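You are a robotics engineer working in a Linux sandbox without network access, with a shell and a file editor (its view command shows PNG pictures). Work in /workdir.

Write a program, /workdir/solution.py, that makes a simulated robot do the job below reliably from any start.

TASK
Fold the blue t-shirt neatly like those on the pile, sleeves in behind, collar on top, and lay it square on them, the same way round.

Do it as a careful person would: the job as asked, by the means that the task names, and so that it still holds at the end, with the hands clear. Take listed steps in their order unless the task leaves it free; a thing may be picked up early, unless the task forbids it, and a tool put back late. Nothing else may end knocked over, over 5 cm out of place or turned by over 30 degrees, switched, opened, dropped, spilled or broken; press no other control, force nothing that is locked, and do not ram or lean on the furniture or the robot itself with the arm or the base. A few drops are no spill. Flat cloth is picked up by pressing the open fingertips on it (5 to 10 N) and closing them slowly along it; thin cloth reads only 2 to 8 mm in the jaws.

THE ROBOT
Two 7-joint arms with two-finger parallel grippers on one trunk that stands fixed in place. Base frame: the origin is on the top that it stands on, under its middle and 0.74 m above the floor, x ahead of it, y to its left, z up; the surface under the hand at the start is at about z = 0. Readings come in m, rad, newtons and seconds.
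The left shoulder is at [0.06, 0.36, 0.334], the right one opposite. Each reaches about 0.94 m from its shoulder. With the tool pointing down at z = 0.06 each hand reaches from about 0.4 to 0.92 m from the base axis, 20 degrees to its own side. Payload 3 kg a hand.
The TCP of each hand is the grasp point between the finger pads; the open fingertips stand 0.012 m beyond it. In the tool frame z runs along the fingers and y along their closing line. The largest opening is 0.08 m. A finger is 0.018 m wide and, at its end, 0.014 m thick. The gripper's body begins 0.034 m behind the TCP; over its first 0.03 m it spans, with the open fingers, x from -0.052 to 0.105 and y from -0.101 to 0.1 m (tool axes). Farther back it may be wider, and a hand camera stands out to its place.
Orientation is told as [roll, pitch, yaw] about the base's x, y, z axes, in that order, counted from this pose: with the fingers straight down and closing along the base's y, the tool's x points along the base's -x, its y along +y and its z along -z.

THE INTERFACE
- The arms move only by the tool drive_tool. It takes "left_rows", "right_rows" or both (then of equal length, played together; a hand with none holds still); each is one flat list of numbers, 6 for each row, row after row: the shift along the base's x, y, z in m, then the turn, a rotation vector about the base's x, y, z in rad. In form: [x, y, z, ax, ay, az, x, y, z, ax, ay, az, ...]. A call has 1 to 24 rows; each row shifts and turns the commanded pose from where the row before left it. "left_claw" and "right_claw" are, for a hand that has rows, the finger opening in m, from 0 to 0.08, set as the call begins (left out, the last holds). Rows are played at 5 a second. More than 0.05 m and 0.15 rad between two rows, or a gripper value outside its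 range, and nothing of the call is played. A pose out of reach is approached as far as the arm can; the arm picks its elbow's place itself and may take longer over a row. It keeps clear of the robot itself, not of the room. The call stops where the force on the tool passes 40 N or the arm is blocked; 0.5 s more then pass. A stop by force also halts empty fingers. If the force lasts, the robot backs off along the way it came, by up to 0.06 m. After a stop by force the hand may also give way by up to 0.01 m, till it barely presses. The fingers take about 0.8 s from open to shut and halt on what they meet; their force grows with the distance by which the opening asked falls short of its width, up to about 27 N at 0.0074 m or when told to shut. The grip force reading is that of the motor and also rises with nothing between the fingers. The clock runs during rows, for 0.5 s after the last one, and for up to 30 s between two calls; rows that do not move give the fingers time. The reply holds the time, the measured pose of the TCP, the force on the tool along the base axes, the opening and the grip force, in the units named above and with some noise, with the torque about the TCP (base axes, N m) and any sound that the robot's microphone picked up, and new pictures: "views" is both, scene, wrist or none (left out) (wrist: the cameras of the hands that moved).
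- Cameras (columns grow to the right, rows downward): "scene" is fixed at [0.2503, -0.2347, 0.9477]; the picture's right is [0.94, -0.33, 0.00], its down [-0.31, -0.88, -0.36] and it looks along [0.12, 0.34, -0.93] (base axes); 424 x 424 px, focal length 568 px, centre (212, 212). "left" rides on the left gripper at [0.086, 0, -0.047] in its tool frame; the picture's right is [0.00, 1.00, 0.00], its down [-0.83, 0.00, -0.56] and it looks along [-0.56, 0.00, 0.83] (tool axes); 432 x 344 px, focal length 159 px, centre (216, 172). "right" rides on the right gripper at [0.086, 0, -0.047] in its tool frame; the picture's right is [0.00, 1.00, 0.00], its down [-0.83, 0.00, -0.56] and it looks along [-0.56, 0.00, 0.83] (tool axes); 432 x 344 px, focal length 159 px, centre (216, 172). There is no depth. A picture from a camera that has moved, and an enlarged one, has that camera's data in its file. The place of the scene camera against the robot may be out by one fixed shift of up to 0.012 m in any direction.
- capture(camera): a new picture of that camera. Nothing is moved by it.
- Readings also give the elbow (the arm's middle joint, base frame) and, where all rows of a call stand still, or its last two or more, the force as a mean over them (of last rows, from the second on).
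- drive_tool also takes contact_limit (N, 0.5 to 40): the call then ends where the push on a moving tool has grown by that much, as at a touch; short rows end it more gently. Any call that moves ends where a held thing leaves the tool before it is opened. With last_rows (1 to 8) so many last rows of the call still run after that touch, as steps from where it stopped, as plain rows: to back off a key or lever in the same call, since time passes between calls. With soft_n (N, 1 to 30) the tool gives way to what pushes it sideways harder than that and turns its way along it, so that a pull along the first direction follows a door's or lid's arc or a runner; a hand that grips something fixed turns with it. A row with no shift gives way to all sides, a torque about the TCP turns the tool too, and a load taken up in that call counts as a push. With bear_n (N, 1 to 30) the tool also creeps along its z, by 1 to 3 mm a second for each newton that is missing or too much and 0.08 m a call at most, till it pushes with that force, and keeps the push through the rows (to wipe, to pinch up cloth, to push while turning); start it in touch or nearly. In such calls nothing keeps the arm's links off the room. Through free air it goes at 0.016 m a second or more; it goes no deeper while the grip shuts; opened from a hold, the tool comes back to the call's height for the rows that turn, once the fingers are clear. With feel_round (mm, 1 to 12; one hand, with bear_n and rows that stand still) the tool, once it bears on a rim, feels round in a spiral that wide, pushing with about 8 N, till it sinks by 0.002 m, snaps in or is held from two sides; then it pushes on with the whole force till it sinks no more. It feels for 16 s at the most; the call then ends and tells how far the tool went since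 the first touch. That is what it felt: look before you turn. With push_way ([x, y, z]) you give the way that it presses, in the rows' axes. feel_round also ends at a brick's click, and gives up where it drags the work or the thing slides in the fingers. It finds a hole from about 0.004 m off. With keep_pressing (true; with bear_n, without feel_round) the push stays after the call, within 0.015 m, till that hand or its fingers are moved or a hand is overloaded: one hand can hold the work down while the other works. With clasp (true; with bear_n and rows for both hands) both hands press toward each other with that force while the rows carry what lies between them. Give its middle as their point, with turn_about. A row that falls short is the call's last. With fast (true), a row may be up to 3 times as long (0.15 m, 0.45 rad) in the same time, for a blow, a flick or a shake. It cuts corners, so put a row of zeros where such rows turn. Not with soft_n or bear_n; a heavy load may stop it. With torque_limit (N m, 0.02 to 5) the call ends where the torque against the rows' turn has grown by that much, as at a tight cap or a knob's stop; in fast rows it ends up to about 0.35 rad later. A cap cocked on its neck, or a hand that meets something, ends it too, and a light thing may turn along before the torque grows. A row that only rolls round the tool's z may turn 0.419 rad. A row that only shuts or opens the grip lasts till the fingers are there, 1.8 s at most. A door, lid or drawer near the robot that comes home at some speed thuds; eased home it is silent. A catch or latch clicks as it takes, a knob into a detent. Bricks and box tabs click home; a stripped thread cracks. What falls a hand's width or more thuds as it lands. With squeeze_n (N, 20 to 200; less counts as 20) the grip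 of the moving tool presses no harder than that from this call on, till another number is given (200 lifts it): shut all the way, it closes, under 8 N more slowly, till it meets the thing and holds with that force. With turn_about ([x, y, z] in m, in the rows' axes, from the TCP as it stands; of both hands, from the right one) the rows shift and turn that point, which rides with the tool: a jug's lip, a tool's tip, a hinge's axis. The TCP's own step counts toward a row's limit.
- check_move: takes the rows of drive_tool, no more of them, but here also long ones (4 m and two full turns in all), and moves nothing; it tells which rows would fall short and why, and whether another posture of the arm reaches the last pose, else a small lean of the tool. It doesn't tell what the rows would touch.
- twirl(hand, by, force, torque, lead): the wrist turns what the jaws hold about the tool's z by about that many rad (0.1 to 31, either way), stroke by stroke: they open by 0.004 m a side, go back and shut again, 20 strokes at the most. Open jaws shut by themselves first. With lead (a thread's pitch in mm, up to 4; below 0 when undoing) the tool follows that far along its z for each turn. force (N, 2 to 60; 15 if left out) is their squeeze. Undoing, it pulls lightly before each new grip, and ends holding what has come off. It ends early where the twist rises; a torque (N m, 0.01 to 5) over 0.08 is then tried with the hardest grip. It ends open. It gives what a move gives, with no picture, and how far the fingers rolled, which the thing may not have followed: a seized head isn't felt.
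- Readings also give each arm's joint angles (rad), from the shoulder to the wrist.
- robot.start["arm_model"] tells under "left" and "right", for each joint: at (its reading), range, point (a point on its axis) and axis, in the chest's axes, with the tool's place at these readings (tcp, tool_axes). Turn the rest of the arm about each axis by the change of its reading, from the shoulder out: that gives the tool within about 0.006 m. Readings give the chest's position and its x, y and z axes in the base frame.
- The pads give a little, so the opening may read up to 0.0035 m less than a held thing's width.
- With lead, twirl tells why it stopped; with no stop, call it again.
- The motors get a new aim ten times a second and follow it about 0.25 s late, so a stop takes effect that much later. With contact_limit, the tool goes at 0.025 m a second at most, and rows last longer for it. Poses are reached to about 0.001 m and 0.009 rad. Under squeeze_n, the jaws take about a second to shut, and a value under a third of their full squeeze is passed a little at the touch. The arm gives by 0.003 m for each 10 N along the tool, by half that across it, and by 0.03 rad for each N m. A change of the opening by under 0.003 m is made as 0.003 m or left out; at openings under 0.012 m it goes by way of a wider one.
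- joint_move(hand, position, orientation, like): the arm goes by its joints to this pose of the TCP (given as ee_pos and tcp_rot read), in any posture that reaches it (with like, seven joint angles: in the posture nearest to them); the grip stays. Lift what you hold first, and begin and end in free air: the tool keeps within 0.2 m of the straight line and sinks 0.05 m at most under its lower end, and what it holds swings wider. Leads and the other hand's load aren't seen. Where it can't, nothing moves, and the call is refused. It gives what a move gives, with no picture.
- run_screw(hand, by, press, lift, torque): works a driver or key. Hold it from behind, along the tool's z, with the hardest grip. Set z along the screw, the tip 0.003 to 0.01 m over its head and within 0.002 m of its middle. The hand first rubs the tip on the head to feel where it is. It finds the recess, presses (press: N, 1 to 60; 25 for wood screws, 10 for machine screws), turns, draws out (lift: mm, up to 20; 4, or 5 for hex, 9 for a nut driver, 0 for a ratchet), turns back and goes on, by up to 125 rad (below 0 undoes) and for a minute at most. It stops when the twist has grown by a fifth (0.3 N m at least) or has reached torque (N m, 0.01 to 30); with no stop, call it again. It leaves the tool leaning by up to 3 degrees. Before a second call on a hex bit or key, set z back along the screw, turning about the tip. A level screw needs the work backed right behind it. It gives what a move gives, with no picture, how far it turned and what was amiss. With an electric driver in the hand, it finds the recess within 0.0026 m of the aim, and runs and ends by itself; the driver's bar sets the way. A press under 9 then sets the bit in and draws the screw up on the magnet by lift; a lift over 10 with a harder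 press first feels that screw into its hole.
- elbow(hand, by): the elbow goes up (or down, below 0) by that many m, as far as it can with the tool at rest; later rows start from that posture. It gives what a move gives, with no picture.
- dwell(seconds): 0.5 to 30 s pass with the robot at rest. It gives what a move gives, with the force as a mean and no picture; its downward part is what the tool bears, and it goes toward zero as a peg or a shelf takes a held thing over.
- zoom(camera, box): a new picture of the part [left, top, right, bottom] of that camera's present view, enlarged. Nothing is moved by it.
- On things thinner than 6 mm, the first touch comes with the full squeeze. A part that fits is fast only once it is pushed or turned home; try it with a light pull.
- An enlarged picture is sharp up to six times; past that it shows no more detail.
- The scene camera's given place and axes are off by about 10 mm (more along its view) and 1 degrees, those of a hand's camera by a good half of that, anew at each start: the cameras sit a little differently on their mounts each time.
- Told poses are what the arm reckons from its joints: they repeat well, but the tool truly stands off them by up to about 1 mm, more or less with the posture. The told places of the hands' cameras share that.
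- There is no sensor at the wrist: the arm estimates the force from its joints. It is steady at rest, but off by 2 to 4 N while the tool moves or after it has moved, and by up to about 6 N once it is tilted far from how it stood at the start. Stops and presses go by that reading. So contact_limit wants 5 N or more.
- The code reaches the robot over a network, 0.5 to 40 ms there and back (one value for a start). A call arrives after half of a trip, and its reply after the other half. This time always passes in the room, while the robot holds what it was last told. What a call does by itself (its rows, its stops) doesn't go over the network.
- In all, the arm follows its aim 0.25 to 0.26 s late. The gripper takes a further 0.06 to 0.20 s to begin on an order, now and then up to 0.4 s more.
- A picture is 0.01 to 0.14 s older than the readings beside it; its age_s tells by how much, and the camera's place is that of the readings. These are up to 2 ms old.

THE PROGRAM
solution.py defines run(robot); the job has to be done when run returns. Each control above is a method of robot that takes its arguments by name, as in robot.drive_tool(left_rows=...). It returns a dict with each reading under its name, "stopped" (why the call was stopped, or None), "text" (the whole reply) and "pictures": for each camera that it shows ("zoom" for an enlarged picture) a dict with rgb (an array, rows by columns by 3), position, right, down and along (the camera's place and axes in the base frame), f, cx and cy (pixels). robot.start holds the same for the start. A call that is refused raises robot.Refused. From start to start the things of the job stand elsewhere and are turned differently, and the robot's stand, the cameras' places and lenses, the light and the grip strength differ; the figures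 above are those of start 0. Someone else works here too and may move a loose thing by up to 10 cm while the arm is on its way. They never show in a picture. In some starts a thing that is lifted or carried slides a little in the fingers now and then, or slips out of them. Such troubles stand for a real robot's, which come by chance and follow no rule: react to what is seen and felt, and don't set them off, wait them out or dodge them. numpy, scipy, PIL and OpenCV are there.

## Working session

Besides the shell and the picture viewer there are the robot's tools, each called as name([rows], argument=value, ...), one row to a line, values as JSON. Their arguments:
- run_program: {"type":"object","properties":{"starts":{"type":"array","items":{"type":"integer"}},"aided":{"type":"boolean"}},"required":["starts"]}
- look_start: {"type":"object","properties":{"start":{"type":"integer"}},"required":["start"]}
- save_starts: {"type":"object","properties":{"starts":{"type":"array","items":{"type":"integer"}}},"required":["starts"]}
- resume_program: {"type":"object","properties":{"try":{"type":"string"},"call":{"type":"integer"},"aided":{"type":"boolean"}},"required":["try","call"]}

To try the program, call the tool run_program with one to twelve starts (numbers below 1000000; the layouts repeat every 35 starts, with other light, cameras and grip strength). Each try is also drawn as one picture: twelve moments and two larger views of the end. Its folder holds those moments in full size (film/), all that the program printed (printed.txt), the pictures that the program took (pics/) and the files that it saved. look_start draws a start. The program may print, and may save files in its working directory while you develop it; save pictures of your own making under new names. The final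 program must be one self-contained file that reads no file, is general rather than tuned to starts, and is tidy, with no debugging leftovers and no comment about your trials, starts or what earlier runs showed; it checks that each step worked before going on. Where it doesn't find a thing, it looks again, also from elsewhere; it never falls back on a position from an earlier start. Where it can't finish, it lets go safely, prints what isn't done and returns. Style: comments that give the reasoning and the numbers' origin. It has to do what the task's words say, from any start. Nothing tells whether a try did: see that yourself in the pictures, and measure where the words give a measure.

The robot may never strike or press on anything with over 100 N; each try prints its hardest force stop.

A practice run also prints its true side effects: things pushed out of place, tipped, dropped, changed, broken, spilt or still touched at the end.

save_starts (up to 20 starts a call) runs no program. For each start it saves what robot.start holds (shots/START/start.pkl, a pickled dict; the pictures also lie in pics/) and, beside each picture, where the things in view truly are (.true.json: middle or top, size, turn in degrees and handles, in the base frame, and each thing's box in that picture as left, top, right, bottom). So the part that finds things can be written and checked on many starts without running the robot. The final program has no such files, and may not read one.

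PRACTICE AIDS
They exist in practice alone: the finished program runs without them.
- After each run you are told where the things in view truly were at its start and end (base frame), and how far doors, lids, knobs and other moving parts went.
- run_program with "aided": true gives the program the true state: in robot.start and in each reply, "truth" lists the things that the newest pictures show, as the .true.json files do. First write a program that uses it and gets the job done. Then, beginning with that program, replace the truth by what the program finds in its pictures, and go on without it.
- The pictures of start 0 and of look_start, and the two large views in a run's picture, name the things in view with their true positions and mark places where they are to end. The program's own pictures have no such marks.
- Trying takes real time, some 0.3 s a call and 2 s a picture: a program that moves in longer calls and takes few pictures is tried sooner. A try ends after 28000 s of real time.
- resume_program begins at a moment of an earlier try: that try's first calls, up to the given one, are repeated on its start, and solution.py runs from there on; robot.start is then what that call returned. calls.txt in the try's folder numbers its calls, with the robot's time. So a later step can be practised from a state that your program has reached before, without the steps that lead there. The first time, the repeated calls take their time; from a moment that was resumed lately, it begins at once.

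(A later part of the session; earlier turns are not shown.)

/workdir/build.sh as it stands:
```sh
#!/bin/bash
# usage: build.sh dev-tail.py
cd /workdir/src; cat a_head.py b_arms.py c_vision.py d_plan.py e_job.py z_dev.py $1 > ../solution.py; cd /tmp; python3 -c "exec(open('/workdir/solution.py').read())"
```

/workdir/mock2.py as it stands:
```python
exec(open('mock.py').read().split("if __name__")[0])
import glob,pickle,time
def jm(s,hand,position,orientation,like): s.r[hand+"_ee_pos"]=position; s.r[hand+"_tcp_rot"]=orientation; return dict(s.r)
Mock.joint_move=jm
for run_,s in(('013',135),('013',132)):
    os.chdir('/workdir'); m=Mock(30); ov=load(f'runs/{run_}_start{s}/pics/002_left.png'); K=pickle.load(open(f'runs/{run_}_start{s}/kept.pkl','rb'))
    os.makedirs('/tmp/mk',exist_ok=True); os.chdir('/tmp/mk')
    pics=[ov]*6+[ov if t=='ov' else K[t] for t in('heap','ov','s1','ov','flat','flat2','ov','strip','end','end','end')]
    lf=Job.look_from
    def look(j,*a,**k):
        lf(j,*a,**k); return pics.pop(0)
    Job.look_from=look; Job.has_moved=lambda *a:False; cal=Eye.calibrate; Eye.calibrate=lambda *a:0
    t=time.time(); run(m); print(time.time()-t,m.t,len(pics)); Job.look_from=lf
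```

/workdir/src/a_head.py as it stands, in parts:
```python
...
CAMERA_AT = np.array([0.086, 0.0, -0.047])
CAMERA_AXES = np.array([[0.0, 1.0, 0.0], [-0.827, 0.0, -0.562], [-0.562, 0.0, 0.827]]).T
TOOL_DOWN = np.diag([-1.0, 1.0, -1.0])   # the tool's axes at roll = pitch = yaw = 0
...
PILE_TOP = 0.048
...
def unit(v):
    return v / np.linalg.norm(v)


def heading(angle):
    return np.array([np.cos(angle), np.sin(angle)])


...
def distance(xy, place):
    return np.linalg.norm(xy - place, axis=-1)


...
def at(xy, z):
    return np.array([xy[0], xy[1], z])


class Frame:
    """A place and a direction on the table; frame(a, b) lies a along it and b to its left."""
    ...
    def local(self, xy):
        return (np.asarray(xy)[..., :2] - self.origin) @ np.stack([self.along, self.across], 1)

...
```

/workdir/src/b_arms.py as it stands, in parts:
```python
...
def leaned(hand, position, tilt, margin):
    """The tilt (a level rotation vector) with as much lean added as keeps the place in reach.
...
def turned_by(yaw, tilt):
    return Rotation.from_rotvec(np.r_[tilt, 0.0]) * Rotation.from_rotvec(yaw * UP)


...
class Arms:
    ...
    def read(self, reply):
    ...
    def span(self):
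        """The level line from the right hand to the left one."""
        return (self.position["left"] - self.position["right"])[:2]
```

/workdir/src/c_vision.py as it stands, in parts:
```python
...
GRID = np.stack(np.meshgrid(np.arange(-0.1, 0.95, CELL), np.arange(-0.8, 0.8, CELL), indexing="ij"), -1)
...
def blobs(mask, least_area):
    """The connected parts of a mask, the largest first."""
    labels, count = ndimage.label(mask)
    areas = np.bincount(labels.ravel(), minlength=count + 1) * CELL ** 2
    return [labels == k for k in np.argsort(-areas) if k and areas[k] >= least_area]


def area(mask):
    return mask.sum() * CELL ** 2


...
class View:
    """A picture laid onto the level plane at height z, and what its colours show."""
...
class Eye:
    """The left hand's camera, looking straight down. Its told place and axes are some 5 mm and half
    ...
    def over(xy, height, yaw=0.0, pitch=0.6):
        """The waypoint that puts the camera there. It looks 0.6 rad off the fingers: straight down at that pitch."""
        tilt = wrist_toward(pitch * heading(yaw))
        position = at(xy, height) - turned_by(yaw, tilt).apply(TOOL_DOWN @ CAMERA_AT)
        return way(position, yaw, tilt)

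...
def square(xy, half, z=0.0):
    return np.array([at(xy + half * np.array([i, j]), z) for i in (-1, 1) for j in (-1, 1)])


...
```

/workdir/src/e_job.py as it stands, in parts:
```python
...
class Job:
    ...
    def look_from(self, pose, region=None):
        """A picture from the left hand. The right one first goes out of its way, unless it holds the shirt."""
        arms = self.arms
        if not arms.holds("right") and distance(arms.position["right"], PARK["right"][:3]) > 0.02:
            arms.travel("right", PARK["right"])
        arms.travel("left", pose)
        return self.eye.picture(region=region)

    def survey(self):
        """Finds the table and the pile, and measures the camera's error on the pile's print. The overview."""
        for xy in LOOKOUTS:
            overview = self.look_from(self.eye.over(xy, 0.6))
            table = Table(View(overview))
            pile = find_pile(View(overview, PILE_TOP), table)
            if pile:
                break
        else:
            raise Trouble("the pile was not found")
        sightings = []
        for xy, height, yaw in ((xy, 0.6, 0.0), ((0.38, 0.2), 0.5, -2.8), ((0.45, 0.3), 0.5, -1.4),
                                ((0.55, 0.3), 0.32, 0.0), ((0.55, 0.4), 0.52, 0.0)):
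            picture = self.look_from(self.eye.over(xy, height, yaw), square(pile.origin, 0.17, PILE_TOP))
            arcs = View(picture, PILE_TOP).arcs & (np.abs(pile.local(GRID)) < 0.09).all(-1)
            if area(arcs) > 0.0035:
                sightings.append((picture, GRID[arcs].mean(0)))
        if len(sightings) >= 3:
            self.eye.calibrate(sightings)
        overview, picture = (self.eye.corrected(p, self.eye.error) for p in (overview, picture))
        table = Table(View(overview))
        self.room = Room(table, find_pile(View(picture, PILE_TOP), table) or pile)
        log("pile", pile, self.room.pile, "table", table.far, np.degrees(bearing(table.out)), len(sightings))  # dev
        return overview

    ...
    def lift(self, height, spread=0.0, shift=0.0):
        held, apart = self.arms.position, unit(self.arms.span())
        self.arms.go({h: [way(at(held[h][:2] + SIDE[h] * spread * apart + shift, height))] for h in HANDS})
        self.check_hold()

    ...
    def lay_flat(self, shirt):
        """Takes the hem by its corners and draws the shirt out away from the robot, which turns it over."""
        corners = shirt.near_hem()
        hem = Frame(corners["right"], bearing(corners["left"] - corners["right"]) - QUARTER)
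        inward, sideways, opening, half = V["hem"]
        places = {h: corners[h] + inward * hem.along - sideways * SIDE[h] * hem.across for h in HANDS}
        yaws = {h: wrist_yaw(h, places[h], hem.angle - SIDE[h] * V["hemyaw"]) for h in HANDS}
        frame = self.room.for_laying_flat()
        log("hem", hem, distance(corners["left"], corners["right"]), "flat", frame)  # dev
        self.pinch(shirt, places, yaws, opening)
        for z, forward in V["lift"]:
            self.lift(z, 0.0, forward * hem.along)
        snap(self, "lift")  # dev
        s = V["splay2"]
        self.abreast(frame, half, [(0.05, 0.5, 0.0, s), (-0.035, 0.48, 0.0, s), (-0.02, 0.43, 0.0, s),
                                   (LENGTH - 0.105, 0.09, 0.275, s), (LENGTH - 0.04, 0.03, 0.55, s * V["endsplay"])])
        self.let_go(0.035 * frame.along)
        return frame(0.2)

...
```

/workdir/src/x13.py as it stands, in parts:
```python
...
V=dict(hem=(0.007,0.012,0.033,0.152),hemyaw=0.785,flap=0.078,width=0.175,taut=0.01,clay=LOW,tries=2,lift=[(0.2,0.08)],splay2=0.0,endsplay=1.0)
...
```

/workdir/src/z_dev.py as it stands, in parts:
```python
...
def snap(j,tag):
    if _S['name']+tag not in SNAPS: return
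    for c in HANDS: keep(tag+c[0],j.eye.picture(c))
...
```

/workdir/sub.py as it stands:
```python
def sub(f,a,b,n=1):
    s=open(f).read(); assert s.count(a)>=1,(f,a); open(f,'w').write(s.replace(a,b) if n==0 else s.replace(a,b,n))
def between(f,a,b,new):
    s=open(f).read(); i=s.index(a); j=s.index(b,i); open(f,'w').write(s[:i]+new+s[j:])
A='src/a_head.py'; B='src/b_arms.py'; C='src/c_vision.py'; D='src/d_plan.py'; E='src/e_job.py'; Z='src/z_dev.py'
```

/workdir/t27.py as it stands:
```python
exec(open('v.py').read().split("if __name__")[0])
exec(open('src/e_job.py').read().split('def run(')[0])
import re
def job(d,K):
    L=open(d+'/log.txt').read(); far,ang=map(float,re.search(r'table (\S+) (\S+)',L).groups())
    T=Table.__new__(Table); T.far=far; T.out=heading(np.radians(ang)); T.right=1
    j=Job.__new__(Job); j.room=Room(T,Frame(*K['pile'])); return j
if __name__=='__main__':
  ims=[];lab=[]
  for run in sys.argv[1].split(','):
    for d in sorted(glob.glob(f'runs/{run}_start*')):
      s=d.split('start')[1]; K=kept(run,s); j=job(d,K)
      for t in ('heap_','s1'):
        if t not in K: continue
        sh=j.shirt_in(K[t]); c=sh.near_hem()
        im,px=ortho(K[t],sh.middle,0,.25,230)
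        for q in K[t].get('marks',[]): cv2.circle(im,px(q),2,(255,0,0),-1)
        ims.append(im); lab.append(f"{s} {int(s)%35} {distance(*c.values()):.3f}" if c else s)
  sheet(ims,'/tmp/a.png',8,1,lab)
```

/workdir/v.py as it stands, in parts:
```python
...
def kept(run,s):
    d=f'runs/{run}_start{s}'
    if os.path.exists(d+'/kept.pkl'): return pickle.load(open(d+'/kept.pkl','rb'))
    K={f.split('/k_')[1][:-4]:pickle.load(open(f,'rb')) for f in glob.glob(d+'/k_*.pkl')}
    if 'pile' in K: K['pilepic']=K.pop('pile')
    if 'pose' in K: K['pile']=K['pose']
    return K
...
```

View /tmp/a.png

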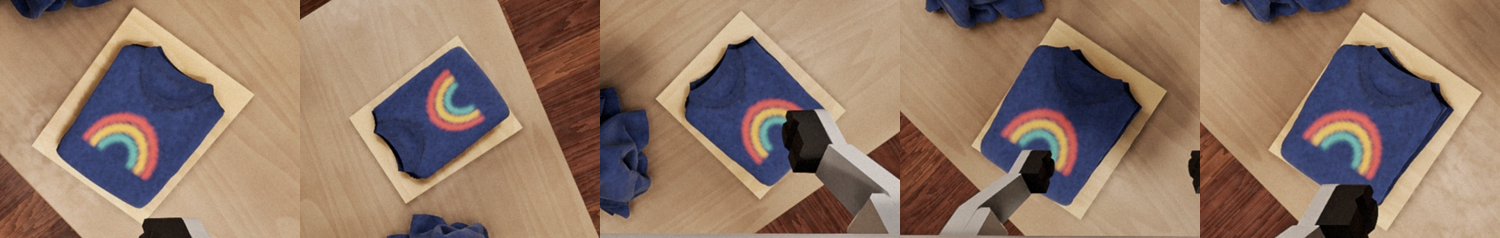

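```bash
cd /workdir; cat > t34.py <<'E'
exec(open('t27.py').read().split("if __name__=='__main__':\n  ims")[0])
log=lambda *a:0
def margin(pose,point,radius=0.065):
    tool = turned_by(pose[3], pose[4:]).as_matrix() @ TOOL_DOWN
    sight = (point - pose[:3]) @ tool - CAMERA_AT
    fingers = np.array([[0, y, z] for y in (-0.047, 0.047) for z in (0.005, -0.02)]) - CAMERA_AT
    c=sight@CAMERA_AXES
    return (np.arccos(fingers @ unit(sight) / distance(fingers, 0.0)) - radius / np.linalg.norm(sight)).min(), max(abs(c[0]/c[2])/1.36,abs(c[1]/c[2])/1.08)
seen={}
for d in sorted(glob.glob('runs/01[6789]_start*')+glob.glob('runs/020_start*')):
    run,s=d[5:8],d.split('start')[1]
    if int(s)%35 in seen: continue
    try: P=Frame(*kept(run,s)['pile'])
    except Exception: continue
    seen[int(s)%35]=P
for L,P in sorted(seen.items()):
    out=[]
    for xy,h,yaw in (((.5,.05), 0.6, 0.0), ((0.38, 0.2), 0.5, -2.8), ((0.45, 0.3), 0.5, -1.4),((0.55, 0.3), 0.32, 0.0), ((0.55, 0.4), 0.52, 0.0)):
        m=margin(Eye.over(xy,h,yaw),at(P(0.01),PILE_TOP)); m2=margin(Eye.over(xy,h,yaw-.6),at(P(0.01),PILE_TOP))
        out.append(f"{m[0]:5.2f}/{m[1]:.1f}"+(f"->{m2[0]:.2f}/{m2[1]:.1f}" if m[0]<.17 else ''))
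    print(L,P,*out,sep='  ')
E
python3 t34.py
```

```text
0  (0.377, 0.271) at 8 deg   0.47/0.3   0.41/0.1   0.33/0.1   0.79/0.6   0.61/0.3
1  (0.380, 0.315) at 27 deg   0.46/0.4   0.40/0.2   0.42/0.1   0.79/0.5   0.64/0.3
2  (0.545, 0.196) at -47 deg   0.25/0.2   0.65/0.3   0.17/0.3->0.18/0.2   0.17/0.3->-0.00/0.2   0.26/0.3
3  (0.407, 0.350) at 3 deg   0.41/0.4   0.46/0.2   0.51/0.1   0.67/0.5   0.62/0.3
4  (0.436, 0.497) at -4 deg   0.41/0.6   0.57/0.4   0.75/0.4   0.52/0.5   0.52/0.2
5  (0.470, 0.318) at 0 deg   0.31/0.4   0.60/0.3   0.43/0.1   0.52/0.2   0.47/0.1
6  (0.376, 0.335) at -11 deg   0.46/0.4   0.39/0.2   0.45/0.1   0.78/0.6   0.66/0.3
7  (0.386, 0.147) at 12 deg   0.53/0.2   0.37/0.1   0.16/0.3->0.28/0.3   0.66/0.5   0.55/0.4
8  (0.538, 0.246) at -21 deg   0.22/0.3   0.73/0.3   0.22/0.2   0.24/0.2   0.29/0.2
9  (0.347, 0.391) at 6 deg   0.51/0.5   0.35/0.3   0.54/0.2   0.80/0.7   0.76/0.4
10  (0.420, 0.310) at 11 deg   0.39/0.3   0.49/0.2   0.45/0.0   0.69/0.4   0.56/0.2
11  (0.511, 0.265) at -69 deg   0.27/0.3   0.69/0.3   0.29/0.1   0.36/0.1   0.36/0.2
12  (0.595, 0.250) at -31 deg   0.14/0.3->0.33/0.3   0.80/0.5   0.14/0.2->0.30/0.3   0.10/0.2->0.18/0.3   0.19/0.2
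13  (0.313, 0.308) at 17 deg   0.57/0.3   0.26/0.2   0.36/0.2   0.97/0.8   0.75/0.4
14  (0.379, 0.397) at -3 deg   0.46/0.5   0.41/0.3   0.58/0.2   0.71/0.5   0.72/0.3
17  (0.497, 0.229) at -47 deg   0.30/0.2   0.64/0.3   0.28/0.2   0.35/0.2   0.36/0.3
18  (0.396, 0.466) at 15 deg   0.45/0.6   0.48/0.4   0.73/0.4   0.63/0.5   0.62/0.3
19  (0.578, 0.201) at -34 deg   0.20/0.2   0.71/0.4   0.11/0.3->0.19/0.3   0.06/0.3->0.02/0.3   0.19/0.3
20  (0.400, 0.315) at 9 deg   0.43/0.4   0.45/0.2   0.44/0.1   0.74/0.5   0.60/0.3
21  (0.385, 0.428) at 24 deg   0.46/0.5   0.44/0.3   0.65/0.3   0.67/0.5   0.68/0.3
23  (0.440, 0.476) at -14 deg   0.40/0.6   0.56/0.4   0.71/0.3   0.50/0.5   0.54/0.2
24  (0.398, 0.238) at 13 deg   0.45/0.3   0.48/0.1   0.30/0.1   0.69/0.5   0.55/0.3
27  (0.535, 0.187) at -44 deg   0.28/0.2   0.62/0.3   0.18/0.3   0.20/0.3   0.28/0.3
28  (0.375, 0.413) at -25 deg   0.47/0.5   0.41/0.3   0.60/0.2   0.71/0.6   0.72/0.3
29  (0.383, 0.330) at 31 deg   0.45/0.4   0.40/0.2   0.45/0.1   0.76/0.5   0.65/0.3
31  (0.347, 0.365) at 13 deg   0.51/0.4   0.34/0.3   0.49/0.2   0.82/0.7   0.74/0.4
```

```bash
cd /workdir; cat >> t34.py <<'E'
print()
for L,P in sorted(seen.items()):
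    out=[]
    for xy,h,yaw in (((.5,.05), 0.6, 0.0), ((0.38, 0.2), 0.5, -2.8), ((0.45, 0.3), 0.5, -1.4),((0.55, 0.3), 0.32, 0.0), ((0.55, 0.4), 0.52, 0.0)):
        ahead=np.arctan2((P.origin-xy)@heading(yaw),h-PILE_TOP); pitch=0.6-np.clip(ahead+0.12,0,0.4)
        w=Eye.over(xy,h,yaw,pitch)
        m=margin(w,at(P(0.01),PILE_TOP))
        out.append(f"{pitch:.2f}:{m[0]:5.2f}/{m[1]:.1f} {np.linalg.norm(leaned('left',w[:3],w[4:],0)-w[4:]):.2f}")
    print(L,*out,sep='  ')
E
python3 t34.py | tail -26
```

```text
0  0.60: 0.47/0.3 0.21  0.53: 0.47/0.1 0.18  0.44: 0.45/0.1 0.00  0.60: 0.79/0.6 0.00  0.60: 0.61/0.3 0.00
1  0.60: 0.46/0.4 0.21  0.57: 0.43/0.2 0.18  0.54: 0.47/0.1 0.00  0.60: 0.79/0.5 0.00  0.60: 0.64/0.3 0.00
2  0.40: 0.42/0.2 0.14  0.60: 0.65/0.3 0.19  0.22: 0.43/0.1 0.00  0.50: 0.26/0.3 0.00  0.49: 0.36/0.3 0.00
3  0.60: 0.41/0.4 0.21  0.60: 0.46/0.2 0.19  0.60: 0.51/0.1 0.00  0.60: 0.67/0.5 0.00  0.60: 0.62/0.3 0.00
4  0.60: 0.41/0.6 0.21  0.60: 0.57/0.4 0.19  0.60: 0.75/0.4 0.00  0.60: 0.52/0.5 0.00  0.60: 0.52/0.2 0.00
5  0.53: 0.37/0.4 0.19  0.60: 0.60/0.3 0.19  0.51: 0.49/0.1 0.00  0.60: 0.52/0.2 0.00  0.60: 0.47/0.1 0.00
6  0.60: 0.46/0.4 0.21  0.57: 0.42/0.2 0.18  0.58: 0.46/0.1 0.00  0.60: 0.78/0.6 0.00  0.60: 0.66/0.3 0.00
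7  0.60: 0.53/0.2 0.21  0.45: 0.49/0.1 0.16  0.20: 0.43/0.1 0.00  0.60: 0.66/0.5 0.00  0.60: 0.55/0.4 0.00
8  0.41: 0.39/0.3 0.15  0.60: 0.73/0.3 0.19  0.33: 0.43/0.1 0.00  0.52: 0.30/0.2 0.00  0.51: 0.37/0.2 0.00
9  0.60: 0.51/0.5 0.21  0.55: 0.39/0.3 0.18  0.60: 0.54/0.2 0.00  0.60: 0.80/0.7 0.00  0.60: 0.76/0.4 0.00
10  0.60: 0.39/0.3 0.21  0.60: 0.49/0.2 0.19  0.51: 0.52/0.1 0.00  0.60: 0.69/0.4 0.00  0.60: 0.56/0.2 0.00
11  0.46: 0.39/0.3 0.16  0.60: 0.69/0.3 0.19  0.38: 0.45/0.1 0.00  0.60: 0.36/0.1 0.00  0.56: 0.39/0.2 0.00
12  0.31: 0.39/0.3 0.12  0.60: 0.80/0.5 0.19  0.32: 0.38/0.2 0.00  0.32: 0.31/0.1 0.00  0.38: 0.38/0.2 0.00
13  0.60: 0.57/0.3 0.21  0.42: 0.42/0.2 0.15  0.55: 0.40/0.2 0.00  0.60: 0.97/0.8 0.00  0.60: 0.75/0.4 0.00
14  0.60: 0.46/0.5 0.21  0.60: 0.41/0.3 0.19  0.60: 0.58/0.2 0.00  0.60: 0.71/0.5 0.00  0.60: 0.72/0.3 0.00
17  0.48: 0.40/0.2 0.17  0.60: 0.64/0.3 0.19  0.31: 0.48/0.1 0.00  0.60: 0.35/0.2 0.00  0.59: 0.37/0.3 0.00
18  0.60: 0.45/0.6 0.21  0.60: 0.48/0.4 0.19  0.60: 0.73/0.4 0.00  0.60: 0.63/0.5 0.00  0.60: 0.62/0.3 0.00
19  0.34: 0.42/0.2 0.12  0.60: 0.71/0.4 0.19  0.22: 0.40/0.2 0.00  0.38: 0.26/0.3 0.00  0.42: 0.36/0.3 0.00
20  0.60: 0.43/0.4 0.21  0.60: 0.45/0.2 0.19  0.53: 0.49/0.1 0.00  0.60: 0.74/0.5 0.00  0.60: 0.60/0.3 0.00
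21  0.60: 0.46/0.5 0.21  0.60: 0.44/0.3 0.19  0.60: 0.65/0.3 0.00  0.60: 0.67/0.5 0.00  0.60: 0.68/0.3 0.00
23  0.59: 0.41/0.6 0.21  0.60: 0.56/0.4 0.19  0.60: 0.71/0.3 0.00  0.60: 0.50/0.5 0.00  0.60: 0.54/0.2 0.00
24  0.60: 0.45/0.3 0.21  0.54: 0.52/0.1 0.18  0.36: 0.47/0.1 0.00  0.60: 0.69/0.5 0.00  0.60: 0.55/0.3 0.00
27  0.42: 0.43/0.2 0.15  0.60: 0.62/0.3 0.19  0.21: 0.45/0.1 0.00  0.54: 0.26/0.3 0.00  0.51: 0.36/0.3 0.00
28  0.60: 0.47/0.5 0.21  0.60: 0.41/0.3 0.19  0.60: 0.60/0.2 0.00  0.60: 0.71/0.6 0.00  0.60: 0.72/0.3 0.00
29  0.60: 0.45/0.4 0.21  0.58: 0.42/0.2 0.19  0.57: 0.48/0.1 0.00  0.60: 0.76/0.5 0.00  0.60: 0.65/0.3 0.00
31  0.60: 0.51/0.4 0.21  0.53: 0.40/0.3 0.18  0.60: 0.49/0.2 0.00  0.60: 0.82/0.7 0.00  0.60: 0.74/0.4 0.00
```

```bash
cd /workdir; cat > e_tmp.py <<'E'
from sub import *
between(E,"            picture = self.look_from(self.eye.over(xy, height, yaw), square(pile.origin","            arcs = View(",
"""            # The fingers would cover a print that lies ahead of the camera, so the hand pitches with it.
            ahead = np.arctan2((pile.origin - xy) @ heading(yaw), height - PILE_TOP)
            pose = self.eye.over(xy, height, yaw, 0.6 - np.clip(ahead + 0.12, 0.0, 0.4))
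            picture = self.look_from(pose, square(pile.origin, 0.17, PILE_TOP))
""")
between(E,"            arcs = View(picture, PILE_TOP).arcs &","        if len(sightings)",
"""            found = blobs(View(picture, PILE_TOP).arcs & (np.abs(pile.local(GRID)) < 0.09).all(-1), 0.0045)
            if found and area(found[0]) < 0.006:
                sightings.append((picture, GRID[found[0]].mean(0)))
""")
sub(E,"""        for z, forward in V["lift"]:""","""        if V["early"]:
            self.lift(V["early"][0], half - np.linalg.norm(self.arms.span()) / 2, V["early"][1] * hem.along)
        for z, forward in V["lift"]:""")
E
python3 e_tmp.py; cat t29.py; for r in 018 019 020; do python3 t29.py $r; done
```

```text
import re,glob,sys,numpy as np
for run in sys.argv[1].split(','):
  for d in sorted(glob.glob(f'runs/{run}_start*')):
    L=open(d+'/log.txt').read().split('STAGE lay_flat')[1].split('joint_move')[0].strip().split('\n')
    hem=L[0].split('deg')[1].split()[0][:5]; R=[]
    for l in L[1:]:
        m=re.findall(r'\| . \[([^\]]*)\] y\S+ F\[([^\]]*)\] o(\S+)',l)
        if len(m)==2:
            p=[np.array(x[0].split(),float) for x in m]; F=[np.array(x[1].split(),float) for x in m]; u=(p[0]-p[1]); u/=np.linalg.norm(u)
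            R.append((round((F[1]-F[0])@u/2,1),float(m[0][2]),float(m[1][2]),p[0][2],p[1][2]))
    k=max(i for i,r in enumerate(R) if r[1]<10)
    print(d.split('start')[1],int(d.split('start')[1])%35,hem,'pull',R[k][0],'after',R[k+1][0],'open',R[k][1:3],'z',R[k][3:])
1270 10 0.304 pull 1.0 after -0.7 open (2.2, 3.1) z (np.float64(0.036), np.float64(0.035))
1277 17 0.294 pull 2.5 after -1.5 open (2.1, 3.2) z (np.float64(0.073), np.float64(0.035))
1306 11 0.296 pull 3.3 after 0.1 open (2.2, 3.1) z (np.float64(0.073), np.float64(0.035))
1324 29 0.278 pull 1.8 after 0.1 open (2.0, 3.1) z (np.float64(0.035), np.float64(0.035))
1333 3 0.303 pull 0.6 after 0.1 open (1.9, 3.0) z (np.float64(0.035), np.float64(0.035))
1357 27 0.298 pull 2.8 after 1.3 open (1.9, 4.4) z (np.float64(0.083), np.float64(0.032))
1373 8 0.306 pull 0.9 after -0.9 open (3.0, 3.7) z (np.float64(0.084), np.float64(0.033))
1385 20 0.303 pull 3.3 after 1.6 open (3.0, 3.3) z (np.float64(0.035), np.float64(0.035))
1414 14 0.308 pull 1.4 after 0.5 open (1.8, 4.2) z (np.float64(0.036), np.float64(0.035))
1421 21 0.301 pull 0.5 after 0.2 open (2.9, 3.7) z (np.float64(0.036), np.float64(0.036))
1435 0 0.309 pull 2.4 after -0.1 open (1.9, 4.1) z (np.float64(0.035), np.float64(0.034))
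1459 24 0.304 pull 0.1 after -0.8 open (1.5, 3.7) z (np.float64(0.029), np.float64(0.034))
1472 2 0.289 pull 7.0 after 0.9 open (2.6, 3.2) z (np.float64(0.084), np.float64(0.036))
1477 7 0.312 pull 2.8 after 0.9 open (2.2, 3.2) z (np.float64(0.074), np.float64(0.03))
1478 8 0.294 pull 2.7 after -0.3 open (2.0, 5.0) z (np.float64(0.083), np.float64(0.033))
1481 11 0.302 pull 2.2 after 0.5 open (2.4, 3.2) z (np.float64(0.074), np.float64(0.035))
1482 12 0.302 pull 2.5 after -0.4 open (1.9, 3.6) z (np.float64(0.083), np.float64(0.031))
1483 13 0.300 pull 2.6 after 0.2 open (1.8, 3.7) z (np.float64(0.035), np.float64(0.035))
1487 17 0.289 pull 3.0 after 0.4 open (1.9, 3.8) z (np.float64(0.073), np.float64(0.035))
1489 19 0.289 pull 6.0 after 1.2 open (2.2, 3.3) z (np.float64(0.083), np.float64(0.036))
1493 23 0.299 pull 2.5 after 0.9 open (1.2, 4.5) z (np.float64(0.036), np.float64(0.035))
1497 27 0.307 pull 2.9 after 0.8 open (2.6, 4.6) z (np.float64(0.082), np.float64(0.036))
1498 28 0.298 pull 0.7 after -0.4 open (2.3, 2.3) z (np.float64(0.036), np.float64(0.036))
1501 31 0.303 pull 2.6 after 1.4 open (1.9, 4.1) z (np.float64(0.036), np.float64(0.034))
1542 2 0.303 pull 0.3 after -0.9 open (2.2, 4.4) z (np.float64(0.083), np.float64(0.034))
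1559 19 0.292 pull 3.8 after -0.4 open (1.9, 3.5) z (np.float64(0.084), np.float64(0.037))
1563 23 0.303 pull 2.2 after 0.7 open (1.5, 4.1) z (np.float64(0.036), np.float64(0.035))
1577 2 0.303 pull 0.8 after -0.1 open (2.3, 4.0) z (np.float64(0.079), np.float64(0.065))
1585 10 0.307 pull 2.0 after 0.8 open (1.9, 4.3) z (np.float64(0.065), np.float64(0.066))
1594 19 0.297 pull 1.1 after -0.6 open (1.9, 4.4) z (np.float64(0.096), np.float64(0.066))
1612 2 0.303 pull 2.0 after 0.7 open (1.8, 2.9) z (np.float64(0.084), np.float64(0.034))
1613 3 0.298 pull 2.3 after 0.9 open (1.7, 3.1) z (np.float64(0.034), np.float64(0.035))
1629 19 0.294 pull 3.0 after 1.5 open (2.9, 3.4) z (np.float64(0.083), np.float64(0.036))
1645 0 0.302 pull 1.9 after -0.4 open (2.0, 4.3) z (np.float64(0.036), np.float64(0.035))
1647 2 0.300 pull 3.1 after 1.0 open (2.0, 2.4) z (np.float64(0.082), np.float64(0.035))
1664 19 0.296 pull 0.2 after 0.4 open (0.4, 4.2) z (np.float64(0.108), np.float64(0.109))
```

```bash
cd /workdir; cat > e_tmp.py <<'E'
from sub import *
sub(E,"""        snap(self, "lift")  # dev
""","""        snap(self, "lift")  # dev
        if V["early"]:
            log("pull", self.arms.pull().round(1))  # dev
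            half -= 0.0012 * np.clip(self.arms.pull() - 2.5, 0.0, 8.0)
""")
sub(B,"""        return (self.position["left"] - self.position["right"])[:2]
""","""        return (self.position["left"] - self.position["right"])[:2]

    def pull(self):
        \"\"\"The tension of the cloth between the hands (N).\"\"\"
        return (self.force["right"] - self.force["left"])[:2] @ unit(self.span()) / 2
""")
E
python3 e_tmp.py
cat > src/x14.py <<'E'
LOW=lambda w:[(0.025-w,0.115,0.15),(-0.11,0.065,0.4),(-0.07,0.045,0.4),(0.0,0.033,0.3)]
V=dict(hem=(0.007,0.012,0.033,0.152),hemyaw=0.785,flap=0.078,width=0.175,taut=0.01,clay=LOW,tries=2,lift=[(0.2,0.08)],splay2=0.0,endsplay=1.0)
V['early']=[None,(0.05,0.02),(0.05,-0.015)][(START//35)%3]
SNAPS={'2lift','2laid','3laid','4hang'}
E
./build.sh x14.py; python3 mock2.py | grep -v "^\[" | tail -12; python3 - <<'E'
out=[]
for L,v in ((13,0),(19,1),(2,2),(13,1),(19,2),(2,1),(12,0),(27,2),(7,1),(15,2),(16,1),(22,0)):
    s=1680+L
    while (s//35)%3!=v or s in out: s+=35
    out.append(s)
print(out)
E
```

```text
The shirt lies folded on the pile.
4.633665561676025 87.20000000000007 1
Not done: it sticks out over the pile by 0.033 m; it lies off the pile's middle; it lies askew
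4.316359043121338 86.30000000000005 1
[1693, 1734, 1752, 1728, 1769, 1717, 1692, 1777, 1722, 1765, 1731, 1702]
```

run_program(starts=[1693,1734,1752,1728,1769,1717,1692,1777,1722,1765,1731,1702], aided=true)

```text
start 1693: the program ran to its end; ended at 193 s after 129 calls; force stops 0; side effects: none; picture: runs/021_start1693/film.png
truly, at the start (base frame, m): blue t-shirt middle [0.22, -0.005, 0.035], its own corners (two of the hem, then the upper outer ends) [[0.295, 0.002, 0.002], [0.227, -0.009, 0.001], [0.156, 0.081, 0.001], [0.288, -0.08, 0.001]], the middle of its top edge [0.129, 0.007, 0.002], 21% lying open; folded blue t-shirt middle [0.315, 0.309, 0.037], turned 107.0 degrees; folded blue t-shirt middle [0.302, 0.309, 0.016], turned 104.0 degrees; t-shirt board middle [0.308, 0.31, 0.003], turned 105.0 degrees
truly, at the end (base frame, m): blue t-shirt middle [0.321, 0.31, 0.063], its own corners (two of the hem, then the upper outer ends) [[0.244, 0.236, 0.056], [0.214, 0.341, 0.056], [0.277, 0.282, 0.055], [0.26, 0.327, 0.073]], the middle of its top edge [0.221, 0.277, 0.05], 27% lying open; folded blue t-shirt middle [0.316, 0.309, 0.037], turned 107.0 degrees; folded blue t-shirt middle [0.302, 0.309, 0.016], turned 104.0 degrees; t-shirt board middle [0.308, 0.31, 0.003], turned 105.0 degrees
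The shirt lies folded on the pile.

start 1734: the program ran to its end; ended at 185 s after 129 calls; force stops 0; side effects: none; picture: runs/021_start1734/film.png
truly, at the start (base frame, m): blue t-shirt middle [0.333, 0.074, 0.035], its own corners (two of the hem, then the upper outer ends) [[0.401, 0.042, 0.002], [0.337, 0.066, 0.001], [0.321, 0.18, 0.001], [0.354, -0.025, 0.001]], the middle of its top edge [0.26, 0.13, 0.002], 21% lying open; folded blue t-shirt middle [0.583, 0.197, 0.037], turned 57.0 degrees; folded blue t-shirt middle [0.572, 0.206, 0.016], turned 54.0 degrees; t-shirt board middle [0.579, 0.204, 0.003], turned 56.0 degrees
truly, at the end (base frame, m): blue t-shirt middle [0.59, 0.195, 0.065], its own corners (two of the hem, then the upper outer ends) [[0.527, 0.237, 0.067], [0.532, 0.249, 0.059], [0.543, 0.196, 0.076], [0.578, 0.269, 0.067]], the middle of its top edge [0.502, 0.26, 0.069], 25% lying open; folded blue t-shirt middle [0.583, 0.197, 0.037], turned 57.0 degrees; folded blue t-shirt middle [0.572, 0.206, 0.016], turned 54.0 degrees; t-shirt board middle [0.579, 0.204, 0.003], turned 56.0 degrees
The shirt lies folded on the pile.

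start 1752: the program ran to its end; ended at 200 s after 128 calls; force stops 0; side effects: none; picture: runs/021_start1752/film.png
truly, at the start (base frame, m): blue t-shirt middle [0.253, 0.055, 0.035], its own corners (two of the hem, then the upper outer ends) [[0.287, -0.012, 0.002], [0.251, 0.047, 0.001], [0.309, 0.146, 0.001], [0.208, -0.035, 0.001]], the middle of its top edge [0.23, 0.145, 0.002], 21% lying open; folded blue t-shirt middle [0.549, 0.193, 0.037], turned 42.0 degrees; folded blue t-shirt middle [0.549, 0.208, 0.016], turned 40.0 degrees; t-shirt board middle [0.547, 0.2, 0.003], turned 41.0 degrees
truly, at the end (base frame, m): blue t-shirt middle [0.552, 0.191, 0.065], its own corners (two of the hem, then the upper outer ends) [[0.482, 0.217, 0.064], [0.51, 0.255, 0.055], [0.497, 0.202, 0.076], [0.549, 0.268, 0.073]], the middle of its top edge [0.497, 0.267, 0.051], 25% lying open; folded blue t-shirt middle [0.549, 0.193, 0.037], turned 43.0 degrees; folded blue t-shirt middle [0.549, 0.208, 0.016], turned 40.0 degrees; t-shirt board middle [0.547, 0.2, 0.003], turned 41.0 degrees
The shirt lies folded on the pile.

start 1728: the program ran to its end; ended at 190 s after 130 calls; force stops 0; side effects: none; picture: runs/021_start1728/film.png
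truly, at the start (base frame, m): blue t-shirt middle [0.22, -0.005, 0.035], its own corners (two of the hem, then the upper outer ends) [[0.295, 0.002, 0.002], [0.227, -0.009, 0.001], [0.156, 0.081, 0.001], [0.288, -0.08, 0.001]], the middle of its top edge [0.129, 0.007, 0.002], 21% lying open; folded blue t-shirt middle [0.316, 0.309, 0.037], turned 107.0 degrees; folded blue t-shirt middle [0.302, 0.309, 0.016], turned 104.0 degrees; t-shirt board middle [0.308, 0.31, 0.003], turned 105.0 degrees
truly, at the end (base frame, m): blue t-shirt middle [0.319, 0.31, 0.062], its own corners (two of the hem, then the upper outer ends) [[0.241, 0.236, 0.054], [0.237, 0.292, 0.064], [0.277, 0.273, 0.061], [0.259, 0.327, 0.066]], the middle of its top edge [0.221, 0.286, 0.051], 27% lying open; folded blue t-shirt middle [0.316, 0.309, 0.037], turned 107.0 degrees; folded blue t-shirt middle [0.302, 0.309, 0.016], turned 104.0 degrees; t-shirt board middle [0.308, 0.31, 0.003], turned 105.0 degrees
The shirt lies folded on the pile.

start 1769: the program ran to its end; ended at 177 s after 129 calls; force stops 0; side effects: none; picture: runs/021_start1769/film.png
truly, at the start (base frame, m): blue t-shirt middle [0.333, 0.074, 0.035], its own corners (two of the hem, then the upper outer ends) [[0.401, 0.042, 0.002], [0.337, 0.066, 0.001], [0.321, 0.18, 0.001], [0.354, -0.025, 0.001]], the middle of its top edge [0.26, 0.13, 0.002], 21% lying open; folded blue t-shirt middle [0.583, 0.197, 0.037], turned 57.0 degrees; folded blue t-shirt middle [0.572, 0.206, 0.016], turned 54.0 degrees; t-shirt board middle [0.579, 0.204, 0.003], turned 56.0 degrees
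truly, at the end (base frame, m): blue t-shirt middle [0.588, 0.195, 0.065], its own corners (two of the hem, then the upper outer ends) [[0.498, 0.223, 0.057], [0.553, 0.278, 0.058], [0.566, 0.211, 0.068], [0.586, 0.266, 0.077]], the middle of its top edge [0.51, 0.26, 0.049], 25% lying open; folded blue t-shirt middle [0.583, 0.197, 0.037], turned 57.0 degrees; folded blue t-shirt middle [0.572, 0.206, 0.016], turned 54.0 degrees; t-shirt board middle [0.579, 0.204, 0.003], turned 56.0 degrees
The shirt lies folded on the pile.

start 1717: the program ran to its end; ended at 188 s after 129 calls; force stops 0; side effects: none; picture: runs/021_start1717/film.png
truly, at the start (base frame, m): blue t-shirt middle [0.253, 0.055, 0.035], its own corners (two of the hem, then the upper outer ends) [[0.287, -0.012, 0.002], [0.251, 0.047, 0.001], [0.309, 0.146, 0.001], [0.208, -0.035, 0.001]], the middle of its top edge [0.23, 0.145, 0.002], 21% lying open; folded blue t-shirt middle [0.549, 0.193, 0.037], turned 42.0 degrees; folded blue t-shirt middle [0.549, 0.208, 0.016], turned 40.0 degrees; t-shirt board middle [0.547, 0.2, 0.003], turned 41.0 degrees
truly, at the end (base frame, m): blue t-shirt middle [0.557, 0.193, 0.063], its own corners (two of the hem, then the upper outer ends) [[0.491, 0.237, 0.057], [0.514, 0.277, 0.056], [0.503, 0.199, 0.069], [0.574, 0.263, 0.068]], the middle of its top edge [0.494, 0.275, 0.049], 26% lying open; folded blue t-shirt middle [0.549, 0.193, 0.037], turned 42.0 degrees; folded blue t-shirt middle [0.549, 0.208, 0.016], turned 40.0 degrees; t-shirt board middle [0.547, 0.2, 0.003], turned 41.0 degrees
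The shirt lies folded on the pile.

start 1692: the program ran to its end; ended at 186 s after 128 calls; force stops 0; side effects: none; picture: runs/021_start1692/film.png
truly, at the start (base frame, m): blue t-shirt middle [0.281, 0.046, 0.035], its own corners (two of the hem, then the upper outer ends) [[0.348, 0.01, 0.002], [0.285, 0.038, 0.001], [0.275, 0.153, 0.001], [0.296, -0.054, 0.001]], the middle of its top edge [0.211, 0.106, 0.002], 21% lying open; folded blue t-shirt middle [0.596, 0.249, 0.037], turned 59.0 degrees; folded blue t-shirt middle [0.586, 0.258, 0.016], turned 56.0 degrees; t-shirt board middle [0.592, 0.256, 0.003], turned 58.0 degrees
truly, at the end (base frame, m): blue t-shirt middle [0.606, 0.246, 0.064], its own corners (two of the hem, then the upper outer ends) [[0.52, 0.277, 0.058], [0.547, 0.326, 0.062], [0.57, 0.265, 0.069], [0.605, 0.317, 0.071]], the middle of its top edge [0.515, 0.307, 0.055], 26% lying open; folded blue t-shirt middle [0.596, 0.249, 0.037], turned 59.0 degrees; folded blue t-shirt middle [0.586, 0.258, 0.016], turned 56.0 degrees; t-shirt board middle [0.592, 0.256, 0.003], turned 58.0 degrees
The shirt lies folded on the pile.

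start 1777: the program ran to its end; ended at 179 s after 128 calls; force stops 0; side effects: none; picture: runs/021_start1777/film.png
truly, at the start (base frame, m): blue t-shirt middle [0.258, 0.054, 0.035], its own corners (two of the hem, then the upper outer ends) [[0.288, -0.016, 0.002], [0.256, 0.046, 0.001], [0.32, 0.141, 0.001], [0.207, -0.034, 0.001]], the middle of its top edge [0.241, 0.144, 0.002], 21% lying open; folded blue t-shirt middle [0.54, 0.186, 0.037], turned 49.0 degrees; folded blue t-shirt middle [0.534, 0.199, 0.016], turned 46.0 degrees; t-shirt board middle [0.537, 0.193, 0.003], turned 47.0 degrees
truly, at the end (base frame, m): blue t-shirt middle [0.551, 0.186, 0.065], its own corners (two of the hem, then the upper outer ends) [[0.486, 0.229, 0.06], [0.497, 0.258, 0.059], [0.486, 0.192, 0.071], [0.555, 0.254, 0.076]], the middle of its top edge [0.485, 0.269, 0.064], 24% lying open; folded blue t-shirt middle [0.54, 0.186, 0.037], turned 49.0 degrees; folded blue t-shirt middle [0.534, 0.199, 0.016], turned 46.0 degrees; t-shirt board middle [0.537, 0.193, 0.003], turned 47.0 degrees
The shirt lies folded on the pile.

start 1722: the program ran to its end; ended at 177 s after 133 calls; force stops 0; side effects: none; picture: runs/021_start1722/film.png
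truly, at the start (base frame, m): blue t-shirt middle [0.391, -0.215, 0.035], its own corners (two of the hem, then the upper outer ends) [[0.466, -0.216, 0.002], [0.398, -0.22, 0.001], [0.337, -0.123, 0.001], [0.45, -0.297, 0.001]], the middle of its top edge [0.301, -0.193, 0.002], 21% lying open; folded blue t-shirt middle [0.387, 0.145, 0.037], turned 102.0 degrees; folded blue t-shirt middle [0.374, 0.144, 0.016], turned 100.0 degrees; t-shirt board middle [0.38, 0.147, 0.003], turned 101.0 degrees
truly, at the end (base frame, m): blue t-shirt middle [0.386, 0.15, 0.064], its own corners (two of the hem, then the upper outer ends) [[0.34, 0.116, 0.05], [0.279, 0.166, 0.059], [0.339, 0.133, 0.06], [0.341, 0.203, 0.067]], the middle of its top edge [0.276, 0.138, 0.054], 25% lying open; folded blue t-shirt middle [0.387, 0.145, 0.037], turned 102.0 degrees; folded blue t-shirt middle [0.374, 0.144, 0.016], turned 100.0 degrees; t-shirt board middle [0.38, 0.147, 0.003], turned 101.0 degrees
The shirt lies folded on the pile.

start 1765: the program ran to its end; ended at 187 s after 129 calls; force stops 0; side effects: none; picture: runs/021_start1765/film.png
truly, at the start (base frame, m): blue t-shirt middle [0.401, 0.062, 0.035], its own corners (two of the hem, then the upper outer ends) [[0.469, 0.03, 0.002], [0.405, 0.054, 0.001], [0.39, 0.168, 0.001], [0.421, -0.037, 0.001]], the middle of its top edge [0.328, 0.118, 0.002], 21% lying open; folded blue t-shirt middle [0.442, 0.394, 0.037], turned 107.0 degrees; t-shirt board middle [0.435, 0.395, 0.003], turned 106.0 degrees
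truly, at the end (base frame, m): blue t-shirt middle [0.442, 0.397, 0.063], its own corners (two of the hem, then the upper outer ends) [[0.367, 0.362, 0.055], [0.354, 0.396, 0.063], [0.386, 0.379, 0.059], [0.369, 0.41, 0.072]], the middle of its top edge [0.34, 0.367, 0.051], 26% lying open; folded blue t-shirt middle [0.442, 0.394, 0.037], turned 107.0 degrees; folded blue t-shirt middle [0.429, 0.394, 0.016], turned 105.0 degrees; t-shirt board middle [0.435, 0.395, 0.003], turned 106.0 degrees
The shirt lies folded on the pile.

start 1731: the program ran to its end; ended at 181 s after 129 calls; force stops 0; side effects: none; picture: runs/021_start1731/film.png
truly, at the start (base frame, m): blue t-shirt middle [0.332, 0.039, 0.035], its own corners (two of the hem, then the upper outer ends) [[0.4, 0.006, 0.002], [0.336, 0.031, 0.001], [0.321, 0.145, 0.001], [0.352, -0.061, 0.001]], the middle of its top edge [0.26, 0.096, 0.002], 21% lying open; folded blue t-shirt middle [0.428, 0.435, 0.037], turned 76.0 degrees; folded blue t-shirt middle [0.421, 0.447, 0.016], turned 73.0 degrees; t-shirt board middle [0.422, 0.44, 0.003], turned 75.0 degrees
truly, at the end (base frame, m): blue t-shirt middle [0.431, 0.436, 0.065], its own corners (two of the hem, then the upper outer ends) [[0.351, 0.458, 0.06], [0.349, 0.487, 0.058], [0.393, 0.413, 0.069], [0.383, 0.488, 0.068]], the middle of its top edge [0.331, 0.475, 0.055], 24% lying open; folded blue t-shirt middle [0.428, 0.435, 0.037], turned 76.0 degrees; folded blue t-shirt middle [0.421, 0.447, 0.016], turned 73.0 degrees; t-shirt board middle [0.422, 0.44, 0.003], turned 75.0 degrees
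The shirt lies folded on the pile.

start 1702: the program ran to its end; ended at 182 s after 128 calls; force stops 0; side effects: none; picture: runs/021_start1702/film.png
truly, at the start (base frame, m): blue t-shirt middle [0.409, 0.003, 0.035], its own corners (two of the hem, then the upper outer ends) [[0.484, -0.01, 0.002], [0.415, -0.003, 0.001], [0.37, 0.102, 0.001], [0.456, -0.087, 0.001]], the middle of its top edge [0.324, 0.038, 0.002], 21% lying open; folded blue t-shirt middle [0.387, 0.376, 0.037], turned 71.0 degrees; folded blue t-shirt middle [0.381, 0.384, 0.016], turned 68.0 degrees; t-shirt board middle [0.382, 0.381, 0.003], turned 69.0 degrees
truly, at the end (base frame, m): blue t-shirt middle [0.388, 0.374, 0.064], its own corners (two of the hem, then the upper outer ends) [[0.301, 0.389, 0.074], [0.317, 0.422, 0.062], [0.321, 0.38, 0.074], [0.339, 0.418, 0.079]], the middle of its top edge [0.285, 0.399, 0.073], 27% lying open; folded blue t-shirt middle [0.387, 0.375, 0.037], turned 71.0 degrees; folded blue t-shirt middle [0.381, 0.384, 0.016], turned 68.0 degrees; t-shirt board middle [0.382, 0.381, 0.003], turned 69.0 degrees
The shirt lies folded on the pile.
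```

```bash
cd /workdir; python3 ev.py 021 | cut -c1-112; grep "TROUBLE\|^pull\|^calib" runs/021_start*/log.txt | cut -c10-120; python3 t29.py 021 | cut -c1-60; python3 v.py 021 end all 330 4
```

```text
start lay | strip w  print coll | pic: L   W  left right fold coll | Wfold Wcoll | print a  b ang | true: mid a 
 1692 12 |  163    4    2 |  228  180   91  -87  119 -107 |  178  177 |   12    7   -2 |   10    3   64   88  -9
 1693 13 |  169    0    0 |  228  202   99 -101  115 -111 |  183  202 |    5    3    0 |    5   -1   63   83 -10
 1702 22 |  173  -10   -7 |  219  194   91 -102  112 -105 |  175  194 |   14  -10   -1 |    1   -1   64   93 -10
 1717  2 |  159   -2   -2 |  223  197  108  -88  116 -105 |  168  197 |   15    9   -3 |    5    6   63   87  -9
 1722  7 |  152    8   10 |  228  183   95  -86  113 -113 |  165  183 |    8   14   -1 |    0    5   64   88 -11
 1728 13 |  165   -2    5 |  222  203  101 -101  112 -108 |  175  203 |    8    6    0 |    3    0   62   88  -9
 1731 16 |  156    8   12 |  224  178   88  -87  113 -109 |  164  177 |    8   10    0 |    3    2   65   92 -10
 1734 19 |  160   -1    3 |  224  183   93  -87  116 -106 |  172  183 |   12    5   -1 |    7    2   65   93 -10
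 1752  2 |  163    4    9 |  234  188   97  -89  115 -117 |  178  187 |   -1   11   -2 |    4    1   65   90  -9
 1765 15 |  167   -7   -2 |  224  201  100  -99  113 -109 |  168  201 |    6    2   -2 |    1    3   63   85 -10
 1769 19 |  163    3    7 |  223  178   88  -88  113 -108 |  173  178 |   10    6    0 |    5    1   65   90  -9
 1777 27 |  160   10   10 |  223  200  110  -88  117 -104 |  170  200 |   12   22   -2 |    8    7   65   92  -9
 mean    |  162    1    4 |  225  191   97  -92  114 -108 |  172  190 |    9    7   -1 |    4    2   64   89 -10
 sd      |    5    6    6 |    4   10    7    6    2    4 |    5   10 |    4    7    1 |    3    2    1    3    
start1692/log.txt:calibration [-0.012  0.006 -0.007  0.004 -0.002 -0.002  0.615  0.234]
start1693/log.txt:calibration [ 0.002 -0.003  0.005 -0.001 -0.004 -0.004  0.339  0.316]
start1702/log.txt:calibration [-0.001 -0.006  0.001  0.001 -0.004 -0.003  0.409  0.365]
start1717/log.txt:calibration [-0.004 -0.004  0.007  0.     0.001 -0.007  0.563  0.174]
start1717/log.txt:pull 2.1
start1722/log.txt:calibration [-0.005  0.014  0.004 -0.005 -0.009  0.003  0.409  0.149]
start1722/log.txt:pull 2.4
start1728/log.txt:calibration [-0.004  0.004 -0.001  0.004 -0.     0.009  0.342  0.316]
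start1728/log.txt:pull 6.9
start1731/log.txt:calibration [-0.018 -0.013 -0.002  0.005 -0.001  0.005  0.452  0.428]
start1731/log.txt:pull 2.5
start1734/log.txt:calibration [-0.     0.01  -0.01  -0.005 -0.002  0.001  0.6    0.182]
start1734/log.txt:pull 1.2
start1752/log.txt:calibration [-0.001  0.006  0.001  0.002  0.004 -0.004  0.562  0.175]
start1752/log.txt:pull 4.0
start1765/log.txt:calibration [-0.011 -0.01   0.006  0.006 -0.003 -0.001  0.465  0.4  ]
start1765/log.txt:pull 1.5
start1769/log.txt:calibration [ 0.003 -0.004 -0.001  0.001  0.    -0.016  0.599  0.183]
start1769/log.txt:pull 1.1
start1777/log.txt:calibration [ 0.    -0.014  0.006  0.     0.002 -0.005  0.556  0.169]
start1777/log.txt:pull 2.6
1692 12 0.308 pull 1.2 after 0.4 open (2.6, 3.6) z (np.float
1693 13 0.300 pull 1.6 after -0.3 open (1.6, 3.0) z (np.floa
1702 22 0.313 pull 1.2 after -0.2 open (2.5, 3.4) z (np.floa
1717 2 0.303 pull 2.6 after 1.5 open (1.8, 2.5) z (np.float6
1722 7 0.310 pull 2.8 after 1.0 open (1.9, 3.6) z (np.float6
1728 13 0.289 pull 1.3 after -0.9 open (3.2, 3.6) z (np.floa
1731 16 0.300 pull 0.7 after -0.1 open (1.8, 3.4) z (np.floa
1734 19 0.296 pull 2.3 after 0.4 open (2.4, 2.7) z (np.float
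1752 2 0.295 pull 1.5 after -0.2 open (2.0, 3.1) z (np.float
1765 15 0.311 pull 1.0 after -0.2 open (1.9, 3.4) z (np.floa
1769 19 0.312 pull 0.9 after -0.5 open (2.0, 2.8) z (np.floa
1777 27 0.300 pull 1.2 after -0.6 open (2.3, 2.6) z (np.floa
```

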